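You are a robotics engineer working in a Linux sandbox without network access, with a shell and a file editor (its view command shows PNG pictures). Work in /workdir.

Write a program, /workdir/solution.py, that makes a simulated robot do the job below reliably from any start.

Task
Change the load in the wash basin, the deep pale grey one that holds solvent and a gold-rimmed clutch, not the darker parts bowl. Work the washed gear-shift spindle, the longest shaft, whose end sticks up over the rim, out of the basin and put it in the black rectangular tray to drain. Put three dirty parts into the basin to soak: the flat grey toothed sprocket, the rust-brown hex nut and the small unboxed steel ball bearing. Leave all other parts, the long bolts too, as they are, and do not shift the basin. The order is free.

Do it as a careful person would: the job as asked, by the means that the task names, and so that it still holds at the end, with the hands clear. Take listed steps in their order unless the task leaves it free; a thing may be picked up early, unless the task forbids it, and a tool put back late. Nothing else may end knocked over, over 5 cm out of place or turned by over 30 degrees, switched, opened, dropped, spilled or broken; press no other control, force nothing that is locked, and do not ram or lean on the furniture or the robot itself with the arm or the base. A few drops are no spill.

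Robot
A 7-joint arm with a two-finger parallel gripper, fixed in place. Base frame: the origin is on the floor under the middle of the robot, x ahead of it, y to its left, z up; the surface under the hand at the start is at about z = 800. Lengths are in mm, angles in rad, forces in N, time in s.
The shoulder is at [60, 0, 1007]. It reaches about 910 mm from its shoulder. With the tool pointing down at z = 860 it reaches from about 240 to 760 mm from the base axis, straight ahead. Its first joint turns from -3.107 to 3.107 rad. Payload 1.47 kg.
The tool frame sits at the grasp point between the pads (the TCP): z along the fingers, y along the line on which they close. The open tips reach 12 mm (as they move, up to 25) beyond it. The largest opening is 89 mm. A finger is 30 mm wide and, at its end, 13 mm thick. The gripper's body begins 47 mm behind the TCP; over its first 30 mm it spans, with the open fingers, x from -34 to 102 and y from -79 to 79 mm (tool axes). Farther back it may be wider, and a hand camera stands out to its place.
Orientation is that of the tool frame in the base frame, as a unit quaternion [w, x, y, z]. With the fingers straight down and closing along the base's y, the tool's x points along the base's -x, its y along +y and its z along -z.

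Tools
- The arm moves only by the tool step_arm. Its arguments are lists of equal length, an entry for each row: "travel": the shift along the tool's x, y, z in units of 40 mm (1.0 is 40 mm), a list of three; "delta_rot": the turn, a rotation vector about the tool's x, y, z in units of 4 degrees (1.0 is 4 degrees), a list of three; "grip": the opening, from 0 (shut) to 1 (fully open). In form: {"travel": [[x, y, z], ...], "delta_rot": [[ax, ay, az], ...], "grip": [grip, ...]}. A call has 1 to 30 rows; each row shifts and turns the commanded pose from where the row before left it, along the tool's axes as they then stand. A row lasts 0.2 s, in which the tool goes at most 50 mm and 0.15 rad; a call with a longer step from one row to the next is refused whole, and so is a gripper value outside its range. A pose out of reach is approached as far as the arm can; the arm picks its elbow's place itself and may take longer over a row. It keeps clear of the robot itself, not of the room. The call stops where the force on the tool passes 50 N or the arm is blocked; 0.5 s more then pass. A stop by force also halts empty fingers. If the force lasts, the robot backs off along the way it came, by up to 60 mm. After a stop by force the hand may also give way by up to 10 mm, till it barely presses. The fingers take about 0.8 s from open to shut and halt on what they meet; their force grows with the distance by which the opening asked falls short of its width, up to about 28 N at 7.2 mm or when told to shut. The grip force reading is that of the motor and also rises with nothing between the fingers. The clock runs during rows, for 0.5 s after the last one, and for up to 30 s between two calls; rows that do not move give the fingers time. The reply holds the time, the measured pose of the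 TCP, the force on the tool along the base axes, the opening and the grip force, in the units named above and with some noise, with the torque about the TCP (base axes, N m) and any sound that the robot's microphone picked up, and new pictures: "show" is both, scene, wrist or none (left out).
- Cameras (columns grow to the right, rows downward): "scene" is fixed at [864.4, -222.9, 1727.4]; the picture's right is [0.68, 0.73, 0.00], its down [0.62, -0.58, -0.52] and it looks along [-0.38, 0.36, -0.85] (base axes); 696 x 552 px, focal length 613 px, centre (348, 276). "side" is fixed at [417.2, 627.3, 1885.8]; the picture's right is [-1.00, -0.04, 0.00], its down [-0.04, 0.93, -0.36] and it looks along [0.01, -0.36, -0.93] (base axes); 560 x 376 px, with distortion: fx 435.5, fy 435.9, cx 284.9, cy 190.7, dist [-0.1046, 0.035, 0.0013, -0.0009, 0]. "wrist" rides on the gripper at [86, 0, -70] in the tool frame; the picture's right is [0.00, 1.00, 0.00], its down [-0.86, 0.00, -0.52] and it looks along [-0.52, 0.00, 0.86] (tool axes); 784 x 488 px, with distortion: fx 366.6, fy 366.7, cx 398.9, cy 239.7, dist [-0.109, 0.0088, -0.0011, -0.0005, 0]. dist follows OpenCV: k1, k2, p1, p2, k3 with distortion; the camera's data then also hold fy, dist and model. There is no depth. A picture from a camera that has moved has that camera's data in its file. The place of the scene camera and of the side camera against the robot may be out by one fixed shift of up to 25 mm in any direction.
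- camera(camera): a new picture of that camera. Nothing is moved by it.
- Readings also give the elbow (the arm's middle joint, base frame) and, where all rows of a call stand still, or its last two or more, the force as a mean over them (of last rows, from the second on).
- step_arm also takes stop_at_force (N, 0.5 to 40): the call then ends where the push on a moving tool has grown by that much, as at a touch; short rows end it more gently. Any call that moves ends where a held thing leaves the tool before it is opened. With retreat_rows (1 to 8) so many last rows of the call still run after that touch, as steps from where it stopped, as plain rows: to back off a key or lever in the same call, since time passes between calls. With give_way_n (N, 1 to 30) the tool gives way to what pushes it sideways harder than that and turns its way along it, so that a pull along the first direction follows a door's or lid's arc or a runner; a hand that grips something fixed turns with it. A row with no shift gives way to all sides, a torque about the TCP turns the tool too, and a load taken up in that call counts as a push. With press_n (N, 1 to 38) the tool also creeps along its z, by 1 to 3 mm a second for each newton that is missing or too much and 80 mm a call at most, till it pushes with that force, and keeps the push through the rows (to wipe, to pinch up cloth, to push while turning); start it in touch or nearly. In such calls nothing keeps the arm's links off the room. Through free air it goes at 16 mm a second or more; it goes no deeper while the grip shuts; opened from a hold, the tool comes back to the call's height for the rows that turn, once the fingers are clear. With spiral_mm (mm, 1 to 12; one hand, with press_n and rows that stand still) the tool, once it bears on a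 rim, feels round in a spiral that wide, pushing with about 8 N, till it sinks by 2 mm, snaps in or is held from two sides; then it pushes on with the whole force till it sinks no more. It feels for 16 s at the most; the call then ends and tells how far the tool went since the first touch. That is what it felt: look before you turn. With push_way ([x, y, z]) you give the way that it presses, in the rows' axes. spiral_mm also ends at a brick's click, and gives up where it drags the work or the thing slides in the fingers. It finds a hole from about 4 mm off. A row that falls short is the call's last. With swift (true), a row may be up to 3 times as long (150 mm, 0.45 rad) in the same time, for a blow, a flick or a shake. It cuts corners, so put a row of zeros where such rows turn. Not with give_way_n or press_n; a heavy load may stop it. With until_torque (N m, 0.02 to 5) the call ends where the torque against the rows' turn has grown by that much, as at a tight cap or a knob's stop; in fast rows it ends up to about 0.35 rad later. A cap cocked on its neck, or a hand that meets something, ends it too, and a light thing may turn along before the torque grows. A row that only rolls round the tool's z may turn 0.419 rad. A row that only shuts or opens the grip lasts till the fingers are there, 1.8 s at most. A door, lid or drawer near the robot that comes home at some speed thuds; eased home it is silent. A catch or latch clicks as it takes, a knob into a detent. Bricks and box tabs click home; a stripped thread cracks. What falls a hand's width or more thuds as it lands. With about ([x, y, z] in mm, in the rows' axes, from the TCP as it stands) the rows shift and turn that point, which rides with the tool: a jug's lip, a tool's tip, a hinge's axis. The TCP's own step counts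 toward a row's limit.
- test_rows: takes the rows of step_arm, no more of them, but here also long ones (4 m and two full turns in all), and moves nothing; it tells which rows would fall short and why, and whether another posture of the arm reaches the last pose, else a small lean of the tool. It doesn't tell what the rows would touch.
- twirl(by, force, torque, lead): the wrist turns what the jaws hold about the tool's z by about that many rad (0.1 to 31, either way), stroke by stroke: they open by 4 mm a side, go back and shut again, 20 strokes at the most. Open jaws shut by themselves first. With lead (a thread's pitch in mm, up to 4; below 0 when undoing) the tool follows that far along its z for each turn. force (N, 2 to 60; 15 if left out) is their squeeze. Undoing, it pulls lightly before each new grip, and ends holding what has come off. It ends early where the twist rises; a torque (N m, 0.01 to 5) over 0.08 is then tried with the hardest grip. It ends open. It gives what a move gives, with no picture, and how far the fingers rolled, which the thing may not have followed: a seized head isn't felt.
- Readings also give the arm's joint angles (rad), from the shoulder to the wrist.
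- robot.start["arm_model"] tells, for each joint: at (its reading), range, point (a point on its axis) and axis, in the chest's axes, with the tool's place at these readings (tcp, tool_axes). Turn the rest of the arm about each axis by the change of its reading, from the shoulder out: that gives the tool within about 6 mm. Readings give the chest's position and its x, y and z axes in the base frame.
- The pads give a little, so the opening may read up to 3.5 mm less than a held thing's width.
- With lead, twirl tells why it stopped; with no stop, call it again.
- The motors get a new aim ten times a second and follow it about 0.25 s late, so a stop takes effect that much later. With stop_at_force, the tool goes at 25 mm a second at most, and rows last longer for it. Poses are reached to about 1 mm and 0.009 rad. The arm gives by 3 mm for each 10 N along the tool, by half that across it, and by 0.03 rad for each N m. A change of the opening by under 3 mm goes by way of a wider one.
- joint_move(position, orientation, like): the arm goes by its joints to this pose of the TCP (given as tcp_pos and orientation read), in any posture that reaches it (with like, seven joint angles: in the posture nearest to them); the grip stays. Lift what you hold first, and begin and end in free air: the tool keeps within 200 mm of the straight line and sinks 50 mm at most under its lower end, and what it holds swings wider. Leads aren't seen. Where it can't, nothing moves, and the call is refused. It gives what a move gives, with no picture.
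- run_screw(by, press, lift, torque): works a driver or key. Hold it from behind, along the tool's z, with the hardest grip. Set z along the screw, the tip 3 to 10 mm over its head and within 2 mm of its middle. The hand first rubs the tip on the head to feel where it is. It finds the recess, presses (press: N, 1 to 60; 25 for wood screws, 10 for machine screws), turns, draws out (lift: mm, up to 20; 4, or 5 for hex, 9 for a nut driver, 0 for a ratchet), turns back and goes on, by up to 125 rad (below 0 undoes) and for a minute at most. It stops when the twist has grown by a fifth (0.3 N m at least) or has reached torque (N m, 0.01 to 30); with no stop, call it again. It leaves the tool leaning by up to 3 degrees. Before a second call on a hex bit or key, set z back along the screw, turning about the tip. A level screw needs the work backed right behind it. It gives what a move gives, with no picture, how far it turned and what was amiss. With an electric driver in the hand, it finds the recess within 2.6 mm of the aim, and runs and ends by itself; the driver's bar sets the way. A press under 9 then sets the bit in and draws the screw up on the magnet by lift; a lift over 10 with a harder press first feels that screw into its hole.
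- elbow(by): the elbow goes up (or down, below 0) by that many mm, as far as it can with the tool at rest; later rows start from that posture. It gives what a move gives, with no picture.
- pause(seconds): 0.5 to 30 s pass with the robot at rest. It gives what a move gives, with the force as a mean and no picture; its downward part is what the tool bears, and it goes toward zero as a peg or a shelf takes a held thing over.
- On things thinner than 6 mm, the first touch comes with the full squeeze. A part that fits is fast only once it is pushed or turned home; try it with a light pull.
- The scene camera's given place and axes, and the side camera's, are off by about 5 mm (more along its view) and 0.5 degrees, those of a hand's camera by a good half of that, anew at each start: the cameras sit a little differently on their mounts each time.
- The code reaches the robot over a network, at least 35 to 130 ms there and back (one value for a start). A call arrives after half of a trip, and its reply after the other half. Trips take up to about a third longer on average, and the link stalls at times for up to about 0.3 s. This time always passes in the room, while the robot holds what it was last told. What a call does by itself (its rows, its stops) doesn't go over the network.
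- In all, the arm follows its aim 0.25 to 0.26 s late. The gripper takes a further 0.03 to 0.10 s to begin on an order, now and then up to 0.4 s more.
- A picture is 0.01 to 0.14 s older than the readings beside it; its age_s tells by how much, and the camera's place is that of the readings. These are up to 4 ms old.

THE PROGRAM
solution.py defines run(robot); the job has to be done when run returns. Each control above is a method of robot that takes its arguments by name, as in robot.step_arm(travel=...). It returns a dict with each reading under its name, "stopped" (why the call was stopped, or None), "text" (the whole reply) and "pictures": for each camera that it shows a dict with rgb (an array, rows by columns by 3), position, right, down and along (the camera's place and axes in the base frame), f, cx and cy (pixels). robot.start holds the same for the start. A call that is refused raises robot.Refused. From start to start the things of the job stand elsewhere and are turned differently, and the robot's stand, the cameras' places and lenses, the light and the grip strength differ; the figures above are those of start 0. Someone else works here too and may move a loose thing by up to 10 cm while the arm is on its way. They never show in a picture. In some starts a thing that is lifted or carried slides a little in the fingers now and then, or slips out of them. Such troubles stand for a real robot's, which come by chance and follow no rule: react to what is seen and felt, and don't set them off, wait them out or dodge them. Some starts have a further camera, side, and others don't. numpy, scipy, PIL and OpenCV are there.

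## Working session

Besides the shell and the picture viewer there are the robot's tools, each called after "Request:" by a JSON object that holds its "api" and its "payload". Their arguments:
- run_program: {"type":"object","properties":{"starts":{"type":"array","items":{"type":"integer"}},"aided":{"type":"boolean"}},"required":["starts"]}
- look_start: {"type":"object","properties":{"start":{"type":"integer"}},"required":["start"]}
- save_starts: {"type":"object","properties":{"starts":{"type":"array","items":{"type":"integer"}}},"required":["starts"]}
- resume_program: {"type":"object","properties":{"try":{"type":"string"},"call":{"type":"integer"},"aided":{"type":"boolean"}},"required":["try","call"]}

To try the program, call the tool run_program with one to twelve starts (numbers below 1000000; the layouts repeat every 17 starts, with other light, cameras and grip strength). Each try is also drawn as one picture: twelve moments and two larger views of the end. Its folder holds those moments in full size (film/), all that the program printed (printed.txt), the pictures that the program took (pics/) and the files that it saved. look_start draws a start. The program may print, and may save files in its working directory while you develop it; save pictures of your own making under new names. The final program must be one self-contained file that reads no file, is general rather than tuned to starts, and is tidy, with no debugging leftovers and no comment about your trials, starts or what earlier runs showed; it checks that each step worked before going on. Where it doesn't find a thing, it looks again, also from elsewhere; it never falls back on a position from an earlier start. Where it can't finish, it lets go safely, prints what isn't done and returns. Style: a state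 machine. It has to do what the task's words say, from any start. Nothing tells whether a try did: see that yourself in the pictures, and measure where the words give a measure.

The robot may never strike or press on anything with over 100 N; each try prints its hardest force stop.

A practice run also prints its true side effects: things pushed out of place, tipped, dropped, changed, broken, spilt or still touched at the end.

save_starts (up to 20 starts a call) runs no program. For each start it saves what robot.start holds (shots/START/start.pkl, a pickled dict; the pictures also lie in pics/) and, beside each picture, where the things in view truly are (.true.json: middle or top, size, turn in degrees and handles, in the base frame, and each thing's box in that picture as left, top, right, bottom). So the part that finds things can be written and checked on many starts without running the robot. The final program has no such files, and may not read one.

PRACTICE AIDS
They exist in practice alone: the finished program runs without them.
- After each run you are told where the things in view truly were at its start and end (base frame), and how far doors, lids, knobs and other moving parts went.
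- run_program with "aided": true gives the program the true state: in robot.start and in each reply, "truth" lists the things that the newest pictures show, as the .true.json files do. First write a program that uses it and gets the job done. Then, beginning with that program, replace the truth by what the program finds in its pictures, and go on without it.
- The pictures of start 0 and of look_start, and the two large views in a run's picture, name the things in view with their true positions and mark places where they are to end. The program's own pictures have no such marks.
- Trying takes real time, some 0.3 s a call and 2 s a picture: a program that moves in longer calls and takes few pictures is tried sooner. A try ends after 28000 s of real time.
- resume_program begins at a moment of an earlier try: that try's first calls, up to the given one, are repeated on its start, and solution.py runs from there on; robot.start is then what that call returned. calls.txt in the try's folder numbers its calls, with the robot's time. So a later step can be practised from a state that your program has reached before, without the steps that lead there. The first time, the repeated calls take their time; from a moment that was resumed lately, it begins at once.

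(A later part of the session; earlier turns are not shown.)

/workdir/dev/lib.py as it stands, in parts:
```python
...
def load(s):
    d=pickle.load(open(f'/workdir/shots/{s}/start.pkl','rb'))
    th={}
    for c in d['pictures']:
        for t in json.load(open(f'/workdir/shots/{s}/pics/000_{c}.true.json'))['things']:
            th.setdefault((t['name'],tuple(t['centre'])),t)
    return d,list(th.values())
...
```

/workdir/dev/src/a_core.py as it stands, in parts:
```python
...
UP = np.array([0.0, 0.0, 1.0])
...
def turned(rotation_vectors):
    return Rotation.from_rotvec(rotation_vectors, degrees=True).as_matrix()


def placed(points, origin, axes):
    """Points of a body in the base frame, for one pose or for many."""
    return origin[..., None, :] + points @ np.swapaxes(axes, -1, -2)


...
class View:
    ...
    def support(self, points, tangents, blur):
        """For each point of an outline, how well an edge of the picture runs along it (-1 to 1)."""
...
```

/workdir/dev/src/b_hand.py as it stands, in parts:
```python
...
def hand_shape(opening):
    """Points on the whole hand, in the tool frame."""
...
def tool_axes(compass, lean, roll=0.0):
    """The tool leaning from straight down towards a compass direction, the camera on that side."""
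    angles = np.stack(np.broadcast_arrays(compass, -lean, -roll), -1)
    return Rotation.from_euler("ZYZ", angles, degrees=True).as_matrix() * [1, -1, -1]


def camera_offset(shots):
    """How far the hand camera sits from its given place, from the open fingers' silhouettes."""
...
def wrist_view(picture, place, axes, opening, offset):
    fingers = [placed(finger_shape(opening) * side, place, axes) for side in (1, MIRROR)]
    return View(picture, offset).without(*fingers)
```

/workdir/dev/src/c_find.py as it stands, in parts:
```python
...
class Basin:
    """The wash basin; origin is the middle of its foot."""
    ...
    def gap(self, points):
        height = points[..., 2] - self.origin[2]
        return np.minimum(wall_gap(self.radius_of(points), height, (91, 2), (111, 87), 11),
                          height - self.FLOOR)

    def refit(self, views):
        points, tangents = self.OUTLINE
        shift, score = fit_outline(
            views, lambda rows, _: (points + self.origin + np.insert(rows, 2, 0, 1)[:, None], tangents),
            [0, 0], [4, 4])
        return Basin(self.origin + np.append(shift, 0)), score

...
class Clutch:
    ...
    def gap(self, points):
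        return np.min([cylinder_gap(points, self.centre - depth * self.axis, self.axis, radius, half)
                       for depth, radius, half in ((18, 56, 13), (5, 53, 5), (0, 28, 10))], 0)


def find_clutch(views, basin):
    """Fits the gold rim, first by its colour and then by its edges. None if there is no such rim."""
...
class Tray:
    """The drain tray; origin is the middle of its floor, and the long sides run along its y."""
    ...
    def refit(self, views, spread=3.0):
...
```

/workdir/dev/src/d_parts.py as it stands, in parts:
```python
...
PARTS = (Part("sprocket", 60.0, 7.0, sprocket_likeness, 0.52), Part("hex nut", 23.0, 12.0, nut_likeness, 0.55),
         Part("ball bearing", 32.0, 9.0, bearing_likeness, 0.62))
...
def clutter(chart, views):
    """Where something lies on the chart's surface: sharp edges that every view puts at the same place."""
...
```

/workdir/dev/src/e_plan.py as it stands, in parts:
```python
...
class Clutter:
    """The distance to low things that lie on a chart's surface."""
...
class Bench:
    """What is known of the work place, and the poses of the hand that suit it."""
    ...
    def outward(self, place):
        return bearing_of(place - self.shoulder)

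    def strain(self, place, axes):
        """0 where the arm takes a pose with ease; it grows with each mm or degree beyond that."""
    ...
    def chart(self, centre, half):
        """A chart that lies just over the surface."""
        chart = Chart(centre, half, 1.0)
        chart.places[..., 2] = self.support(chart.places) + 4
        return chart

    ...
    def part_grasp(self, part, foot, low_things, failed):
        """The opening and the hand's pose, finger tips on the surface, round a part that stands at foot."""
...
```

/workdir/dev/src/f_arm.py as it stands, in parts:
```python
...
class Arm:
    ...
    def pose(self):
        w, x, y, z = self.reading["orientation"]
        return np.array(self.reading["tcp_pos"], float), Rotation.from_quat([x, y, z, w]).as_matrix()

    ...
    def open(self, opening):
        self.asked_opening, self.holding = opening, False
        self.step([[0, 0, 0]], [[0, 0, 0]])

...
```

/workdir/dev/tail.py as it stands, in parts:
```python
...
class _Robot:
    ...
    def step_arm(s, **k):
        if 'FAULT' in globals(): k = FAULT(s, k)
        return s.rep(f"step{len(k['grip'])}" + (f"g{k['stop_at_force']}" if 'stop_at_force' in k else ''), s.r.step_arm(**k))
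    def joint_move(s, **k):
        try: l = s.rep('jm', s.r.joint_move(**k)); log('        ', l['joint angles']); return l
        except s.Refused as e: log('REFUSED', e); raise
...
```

View /workdir/runs/006_start0/film.png

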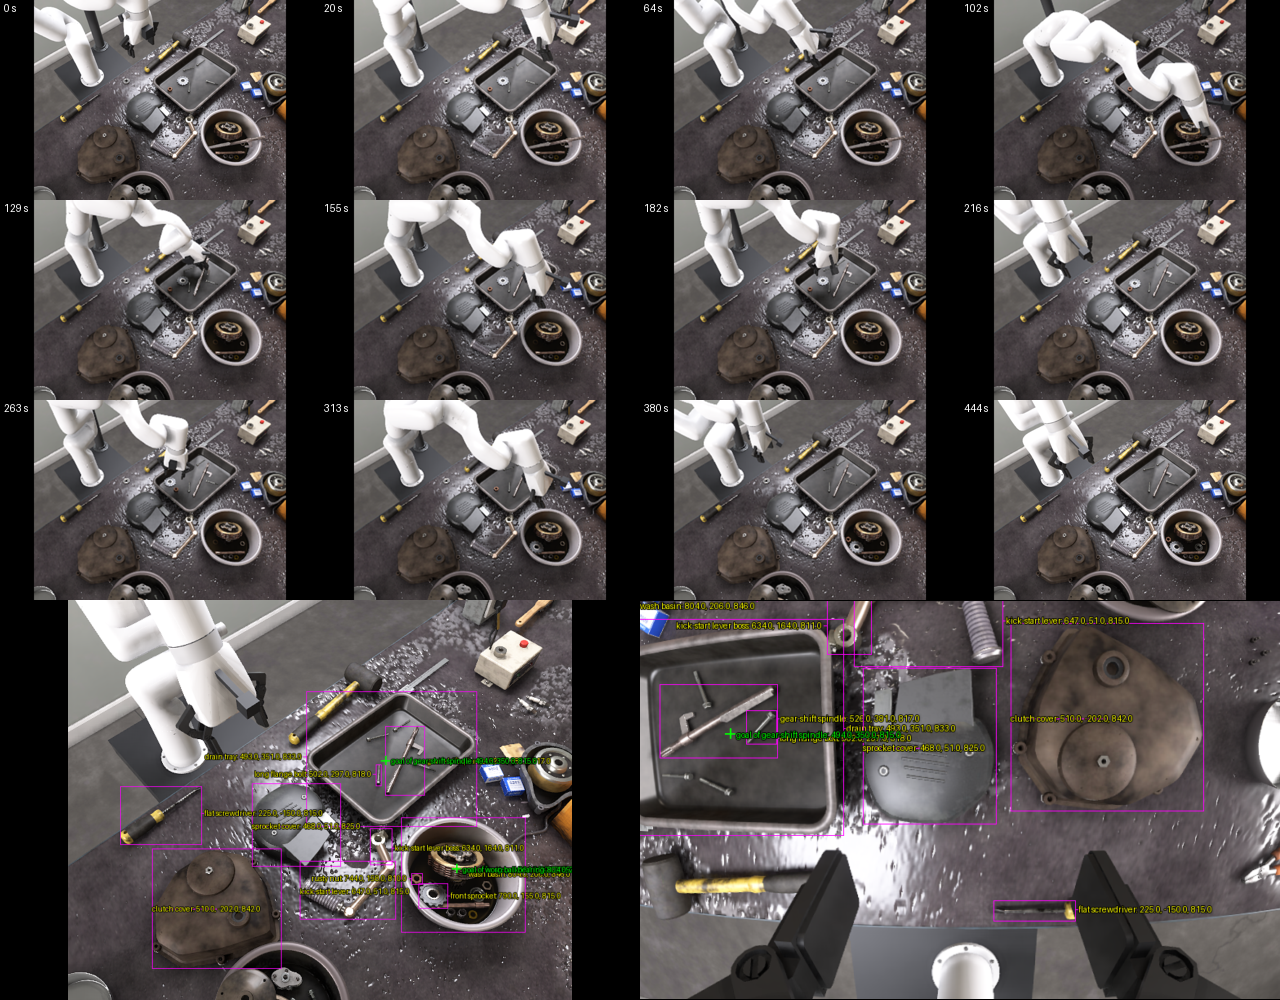

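```bash
cd /workdir/runs; grep "^go" 005_start3/printed.txt | sed 's/ F .*//' | awk '{$1="";$2="";print}' | head -48 | cut -c1-90 | paste - - ; sed -n '/ 187 /,/ 193 /p' 006_start0/log.txt | cut -c1-200; grep " 83 \| 81 \| 82 " 006_start0/log.txt | cut -c1-200; python -c "import scipy;print(scipy.__version__)"
```

```text
  6.6 [343.8, -22.2, 1133.4] err [ 0.67 -2.2 -1.41] 0.14	  9.6 [345.2, 314.2, 1132.2] err [ 0.13 -1.08 -2.61] 0.25
  12.7 [685.8, 319.6, 1177.1] err [ 2.18 -0.65 1.39] 0.16	  15.5 [440.7, 409.4, 1036.8] err [ 1.77 -0.6 -1.02] 0.29
  17.3 [440.9, 285.9, 1038.5] err [ 1.97 -4.1 0.68] 0.41	  19.8 [704.5, 268.8, 979.0] err [-0.3 0.88 -4.33] 0.18
  21.4 [748.8, 186.7, 982.1] err [-1. -1.22 -1.23] 0.17	  23.1 [793.2, 111.2, 964.4] err [-0.67 0.77 3.3 ] 0.11
  25.2 [815.3, 230.5, 954.6] err [-0.36 1.15 3.49] 0.17	  26.6 [841.9, 236.9, 916.4] err [0.68 0.95 1.74] 0.17
  28.4 [856.0, 239.2, 895.1] err [ 0.58 -0.41 0.68] 0.19	  31.5 [856.9, 239.0, 902.9] err [0.71 0.03 0.48] 0.11
  33.5 [862.2, 234.4, 916.1] err [ 0.65 -0.07 -0.32] 0.05	  35.9 [864.7, 223.1, 945.8] err [-0.89 2.47 1.38] 0.57
  38.1 [850.5, 199.0, 984.7] err [-1.56 2.26 0.28] 0.83	  40.1 [795.6, 218.4, 1013.5] err [-1.31 -1.57 -0.92] 0.11
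  43.1 [493.7, 362.0, 977.0] err [-0.88 0.92 -3. ] 0.35	  45.7 [493.3, 361.0, 867.6] err [-1.28 -0.08 -0.33] 0.29
  47.0 [493.9, 361.2, 865.5] err [-0.68 0.12 37.57] 0.28	  50.4 [474.6, 343.5, 916.3] err [ 1.36 -1.3 -0.28] 0.11
  52.0 [473.7, 341.5, 976.9] err [-0.9 -2. 0.6] 0.13	  56.4 [439.0, 409.5, 1036.8] err [ 0.07 -0.5 -1.02] 0.12
  58.2 [437.7, 288.7, 1036.9] err [-1.23 -1.3 -0.92] 0.23	  60.0 [449.7, 353.9, 951.4] err [-0.73 0.9 -2.25] 0.07
  61.6 [450.6, 250.1, 949.8] err [ 0.17 -2.9 -3.85] 0.13	  63.4 [446.0, 303.7, 880.7] err [ 0.4 0.7 -1.16] 0.05
  65.2 [448.7, 303.3, 833.1] err [ 0.07 0.3 -0.7 ] 0.05	  66.7 [449.3, 303.8, 826.3] err [-0.14 0.8 5.48] 0.05
  67.7 [448.5, 302.9, 831.6] err [-0.46 -0.9 -0.08] 0.12	  71.0 [448.6, 302.3, 856.7] err [ 0. -0.7 0. ] 0.12
  72.8 [449.6, 303.5, 930.5] err [-0.4 0.5 0.5] 0.12	  74.8 [600.2, 270.8, 951.4] err [0.2 0.8 1.4] 0.21
  77.0 [752.2, 154.9, 964.9] err [-0.17 1.15 2.94] 0.17	  80.8 [767.1, 153.3, 887.2] err [-0.27 -0.45 0.24] 0.17
  83.9 [751.3, 153.0, 961.1] err [-1.07 -0.75 -0.86] 0.17	  86.3 [774.5, 206.3, 1021.1] err [0.5 0.3 1.1] 0.22
  87.9 [795.0, 111.8, 961.1] err [1.13 1.37 0. ] 0.21	  90.5 [600.7, 269.0, 1002.0] err [ 0.7 -1. 2. ] 0.36
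  92.3 [446.1, 271.1, 954.1] err [1.67 1.1 0.45] 0.33	  93.9 [442.8, 171.4, 954.6] err [-1.63 1.4 0.95] 0.33
  95.5 [442.5, 223.2, 890.0] err [ 2.9 3.2 -0.86] 0.37	  97.1 [443.3, 221.9, 847.8] err [0.94 1.9 0.68] 0.37
  98.9 [443.7, 221.3, 835.3] err [0.53 1.3 1.15] 0.42	  99.9 [443.2, 222.5, 839.0] err [-0.36 1.2 1.4 ] 0.37
  102.8 [442.0, 223.4, 863.1] err [-1.1 0.8 -0.9] 0.37	  104.5 [442.7, 219.8, 928.7] err [-1.3 -0.2 -1.3] 0.37
  106.3 [602.0, 267.9, 951.4] err [ 2. -2.1 1.4] 0.36	  108.7 [833.0, 229.1, 960.4] err [-1.91 -0.4 1.43] 0.21
      . 187 step11 393.0 [250.6, 98.4, 894.8] F [0.6, 0.1, 0.6] op 46.3 j3 -0.155 
      . 188 step2 394.0 [251.1, 97.5, 893.5] F [-0.2, 0.1, 0.2] op 46.3 j3 -0.168 
      pic 48
      . 190 step14g3 397.6 [251.8, 94.7, 829.6] F [0.1, 0.2, -1.3] op 46.3 j3 -0.202 
      . 191 step9g2.5 399.3 [251.7, 97.9, 823.4] F [0.5, 0.4, 0.6] op 46.3 j3 -0.188 stopped in row 6: the force on the tool changed by as much as was aske
      . 192 step2 400.4 [251.6, 98.0, 825.6] F [0.9, 0.4, -0.5] op 46.3 j3 -0.194 
      . 193 step1 401.6 [251.6, 97.8, 825.6] F [0.3, 0.2, 0.2] op 31.0 j3 -0.192  mean force: [-0.07, -0.12, -0.21]
      . 81 step2 189.2 [448.3, 303.8, 832.2] F [-0.3, 0.3, 0.7] op 74.1 j3 -0.157 
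      . 82 step2 190.2 [448.4, 303.7, 833.1] F [0.4, -0.2, 0.3] op 74.1 j3 -0.157 
      . 83 step1 191.6 [450.0, 304.4, 840.3] F [0.1, 0.0, 3.8] op 0.0 j3 -0.155 stopped in row 1: the held thing left the tool; the commanded pose is  mean force: [-0.82, 0.16, 4.37]
1.16.1
```

```bash
cd /workdir/dev; cat >> hs.py <<'E'
class Run:
    def __init__(s,run):
        s.run=run; s.F=sorted(glob.glob(f'/workdir/runs/{run}/[0-9][0-9][0-9]_wrist.pkl')); s.raw=[pickle.load(open(f,'rb')) for f in s.F]
        s.off=camera_offset([(r['pictures']['wrist'],*pose(l)) for r,l in s.raw[:6]])
    def view(s,i):
        r,l=s.raw[i]; v=wrist_view(r['pictures']['wrist'],*pose(l),l['opening'],s.off); v.T={t['name']:t for t in r.get('truth',[])}; v.pose=pose(l); return v
    def views(s,*I): return [s.view(i) for i in I]
E
grep -n "pic\|^[A-Z]" ../runs/006_start0/log.txt | sed 's/.*: *//' | tr '\n' ' ' | sed 's/pic //g'
cat > t16.py <<'E'
from hs import *
D=Run('006_start0'); B=Bench(np.array([60,0,1007.]))
B.tray,s=Tray(np.array([493,351,805.]),turned([0,0,0])).refit(D.views(6,7,8),4); print(B.tray,s)
print(B.tray.refit(D.views(14,15,16),2))
B.basin,_=Basin(np.array([802.5,205,800])).refit(D.views(9,10,11)); B.clutch=find_clutch(D.views(9,10,11),B.basin)
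top=np.array([449.29, 303.26, 815.83]); ch=B.chart(top,75); V=D.views(20,21)
tk=clutter(ch,V)&(np.linalg.norm((ch.places - top)[..., :2], axis=-1)>34)
print(B.part_grasp(PARTS[0],top*[1,1,0]+B.support(top)*UP,Clutter(ch,tk),[]))
print(Rotation.align_vectors([B.tray.axes[:,2]],[UP])[0].as_rotvec(degrees=True))
E
python t16.py
```

```text
SURVEY 0.0 spindle 0 1 2 3 4 5 FIND_TRAY 30.2 spindle 6 7 8 FIND_BASIN 65.2 spindle 9 10 11 CHOOSE 77.4 spindle FIND_SPINDLE 77.4 spindle GRASP_SPINDLE 77.4 spindle 12 LIFT_SPINDLE 110.2 spindle LAY_SPINDLE 116.6 spindle 13 CHECK_SPINDLE 134.2 spindle 14 15 16 17 18 19 CHOOSE 160.8 sprocket FIND_PART 160.8 sprocket 20 21 GRASP_PART 169.3 sprocket 22 FIND_PART 194.6 sprocket 23 24 SEARCH_PART 202.4 sprocket 25 26 27 28 FIND_PART 223.8 sprocket 29 30 GRASP_PART 236.6 sprocket 31 FIND_PART 262.5 sprocket 32 33 GRASP_PART 270.5 sprocket 34 CARRY_PART 289.3 sprocket 35 RELEASE_PART 296.5 sprocket CHECK_PART 308.9 sprocket 36 37 38 CHOOSE 319.9 hex nut FIND_PART 319.9 hex nut 39 40 GRASP_PART 329.0 hex nut 41 CARRY_PART 347.6 hex nut 42 RELEASE_PART 353.8 hex nut CHECK_PART 364.2 hex nut 43 44 45 CHOOSE 374.8 ball bearing FIND_PART 374.8 ball bearing 46 47 GRASP_PART 384.6 ball bearing 48 CARRY_PART 401.6 ball bearing 49 RELEASE_PART 411.5 ball bearing CHECK_PART 422.4 ball bearing 50 51 52 CHOOSE 438.0  FINISH 438.0  Tray(origin=array([491.74, 349.32, 809.46]), axes=array([[ 1.  ,  0.01, -0.08],
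       [-0.01,  1.  ,  0.  ],
       [ 0.08, -0.  ,  1.  ]])) 0.6695055961608887
(Tray(origin=array([491.78, 349.28, 809.36]), axes=array([[ 1.  ,  0.01, -0.08],
       [-0.01,  1.  ,  0.  ],
       [ 0.08, -0.  ,  1.  ]])), 0.6720550656318665)
(74.0, array([448.51, 303.85, 825.97]), array([[ 0.93, -0.38,  0.03],
       [-0.38, -0.93, -0.03],
       [ 0.04,  0.02, -1.  ]]))
[-0.08 -4.35  0.  ]
```

```bash
cd /workdir/dev; cat >> t16.py <<'E'
foot=top*[1,1,0]+B.support(top)*UP
level=Rotation.align_vectors([B.tray.axes[:,2]],[UP])[0].as_matrix()
for lean in (-3,0,3):
    ax=level@tool_axes(B.outward(foot),lean,60.); p=foot-17*ax[:,2]
    print(lean,B.strain(p,ax),B.gap(placed(hand_shape(74),p,ax)).min(), p-247*ax[:,2]-B.shoulder)
E
python t16.py | tail -3; grep -h -o "stopped in.*" ../runs/00[45]*/printed.txt | sed 's/row [0-9]*/row N/' | sort | uniq -c | cut -c1-300
cat > /workdir/solution.py <<'E'
import numpy as np
from scipy.spatial.transform import Rotation as Rot
np.set_printoptions(precision=1,suppress=True)
def run(r):
    R=np.diag([1,-1,-1.]); p=np.array([450,100,1000.])
    l=r.joint_move(position=p.tolist(),orientation=[0,1,0,0],like=[.2,0,0,2,0,1.2,0]); print(np.array(l['tcp_pos'])-p)
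    for d,n in (((0,200,0),6),((0,0,-60),12),((150,-200,60),8),((0,0,-60),12),((-300,0,60),9),((0,0,-60),12),((0,0,4),1),((2,0,0),1),((0,-2,0),1)):
        d=np.array(d,float); p=p+d; o=[]
        l=r.step_arm(travel=[(d@R/n/40).tolist()]*n,delta_rot=[[0,0,0]]*n,grip=[1]*n); o.append(np.array(l['tcp_pos'])-p)
        for k in range(4):
            l=r.step_arm(travel=[[0,0,0]],delta_rot=[[0,0,0]],grip=[1]); o.append(np.array(l['tcp_pos'])-p)
        print(d,*o)
E
```

```text
-3 0.0 0.49461228879602004 [380.14 312.13  62.98]
0 0.0 -0.29660555206078243 [369.24 303.63  62.53]
3 0.0 -2.64873833849083 [358.4  295.14  61.35]
     33 stopped in row N: the force on the tool changed by as much as was asked; the commanded pose now lies on the row's line, as far along as the tool got
      1 stopped in row N: the force on the tool passed its limit at 50 N (the readings are from after the stop); the commanded pose is now the measured one
      1 stopped in row N: the force on the tool passed its limit at 52 N (the readings are from after the stop); the commanded pose is now the measured one
      1 stopped in row N: the force on the tool passed its limit at 56 N (the readings are from after the stop); the commanded pose is now the measured one
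      1 stopped in row N: the force on the tool passed its limit at 81 N (the readings are from after the stop); the commanded pose is now the measured one
      2 stopped in row N: the held thing left the tool; the commanded pose is now the measured one
```

Request:
{"api": "run_program", "payload": {"starts": [0], "aided": true}}

```text
start 0: the program ran to its end; ended at 50 s after 46 calls; force stops 0; side effects: none; picture: runs/007_start0/film.png
truly, at the start (base frame, mm): gear-shift spindle middle [842.0, 205.0, 847.0], turned 50.0 degrees; drain tray middle [492.0, 350.0, 833.0], turned 180.0 degrees; front sprocket middle [451.0, 304.0, 812.0], turned -178.0 degrees; wash basin middle [804.0, 206.0, 846.0], turned 90.0 degrees; rusty nut middle [444.0, 220.0, 814.0], turned -178.0 degrees; worn ball bearing middle [252.0, 98.0, 804.0], turned -90.0 degrees; sprocket cover middle [468.0, 51.0, 825.0], turned 90.0 degrees; worn ball bearing inner race middle [252.0, 98.0, 804.0], turned to 0.0 degrees (shut 0.0, open 360.0); long flange bolt middle [502.0, 296.0, 816.0], turned -51.0 degrees; long flange bolt middle [417.0, 384.0, 811.0], turned -110.0 degrees; kick-start lever boss middle [634.0, 164.0, 811.0], turned to -0.0 degrees (shut 0.0, open -95.0); kick-start lever middle [647.0, 51.0, 815.0], turned 90.0 degrees; clutch cover middle [510.0, -202.0, 842.0], turned 90.0 degrees; long flange bolt middle [562.0, 397.0, 820.0], turned -156.0 degrees; flat screwdriver middle [225.0, -150.0, 815.0], turned 92.0 degrees; long flange bolt middle [433.0, 461.0, 812.0], turned -92.0 degrees
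truly, at the end (base frame, mm): gear-shift spindle middle [842.0, 205.0, 847.0], turned 50.0 degrees; drain tray middle [492.0, 350.0, 833.0], turned 180.0 degrees; front sprocket middle [451.0, 304.0, 812.0], turned -178.0 degrees; wash basin middle [804.0, 206.0, 846.0], turned 90.0 degrees; rusty nut middle [444.0, 220.0, 814.0], turned -178.0 degrees; worn ball bearing middle [252.0, 98.0, 804.0], turned -90.0 degrees; worn ball bearing inner race middle [252.0, 98.0, 804.0], turned to 0.0 degrees (shut 0.0, open 360.0); sprocket cover middle [468.0, 51.0, 825.0], turned 90.0 degrees; flat screwdriver middle [225.0, -150.0, 815.0], turned 92.0 degrees; long flange bolt middle [502.0, 296.0, 816.0], turned -51.0 degrees; long flange bolt middle [417.0, 384.0, 811.0], turned -110.0 degrees; clutch cover middle [510.0, -202.0, 842.0], turned 90.0 degrees; kick-start lever boss middle [634.0, 164.0, 811.0], turned to -0.0 degrees (shut 0.0, open -95.0); rubber mallet middle [260.0, 370.0, 829.0], turned 94.0 degrees; kick-start lever middle [647.0, 51.0, 815.0], turned 90.0 degrees; long flange bolt middle [433.0, 461.0, 812.0], turned -92.0 degrees
truly, parts that move: worn ball bearing inner race turns from 0 (shut) to 360 (open) degrees: 0 at the start, 0 to 0 on the way, 0 at the end; kick-start lever boss turns from 0 (shut) to -95 (open) degrees: -0 at the start, -0 to -0 on the way, -0 at the end; caliper slider slides from 0 (shut) to 150 (open) mm: -0 at the start, -0 to -0 on the way, -0 at the end
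[0.  0.2 0.4]
[  0. 200.   0.] [-1.5 -0.5 -2.6] [-1.7 -0.8 -3. ] [-1.7 -0.8 -3. ] [-1.7 -0.8 -3. ] [-1.7 -0.8 -3. ]
[  0.   0. -60.] [-1.5 -1.1  0.5] [-1.4 -1.1  0.7] [-1.4 -1.2  0.7] [-1.4 -1.1  0.7] [-1.4 -1.2  0.7]
[ 150. -200.   60.] [0.2 1.8 1.2] [0.  1.2 1.4] [0.  1.2 1.4] [0.  1.2 1.4] [0.  1.2 1.4]
[  0.   0. -60.] [-0.2 -0.2  0.5] [-0.2 -0.2  0.9] [-0.2 -0.2  0.9] [-0.2 -0.2  0.9] [-0.2 -0.2  0.9]
[-300.    0.   60.] [ 0.4 -0.6 -0.4] [ 0.6 -0.3  0.3] [ 0.6 -0.3  0.3] [ 0.6 -0.3  0.3] [ 0.6 -0.3  0.3]
[  0.   0. -60.] [-0.3  0.6  0.1] [-0.2  0.5  0.3] [-0.2  0.5  0.3] [-0.2  0.5  0.3] [-0.2  0.5  0.3]
[0. 0. 4.] [ 0.  -0.3  0.4] [ 0.1 -0.2  0.3] [ 0.1 -0.2  0.3] [ 0.1 -0.2  0.3] [ 0.1 -0.2  0.3]
[2. 0. 0.] [0.4 0.  0.5] [0.3 0.1 0.5] [0.3 0.1 0.5] [0.3 0.1 0.5] [0.3 0.1 0.5]
[ 0. -2.  0.] [0.3 0.3 1.4] [0.3 0.4 1.3] [0.3 0.4 1.3] [0.3 0.4 1.3] [0.3 0.4 1.3]
```

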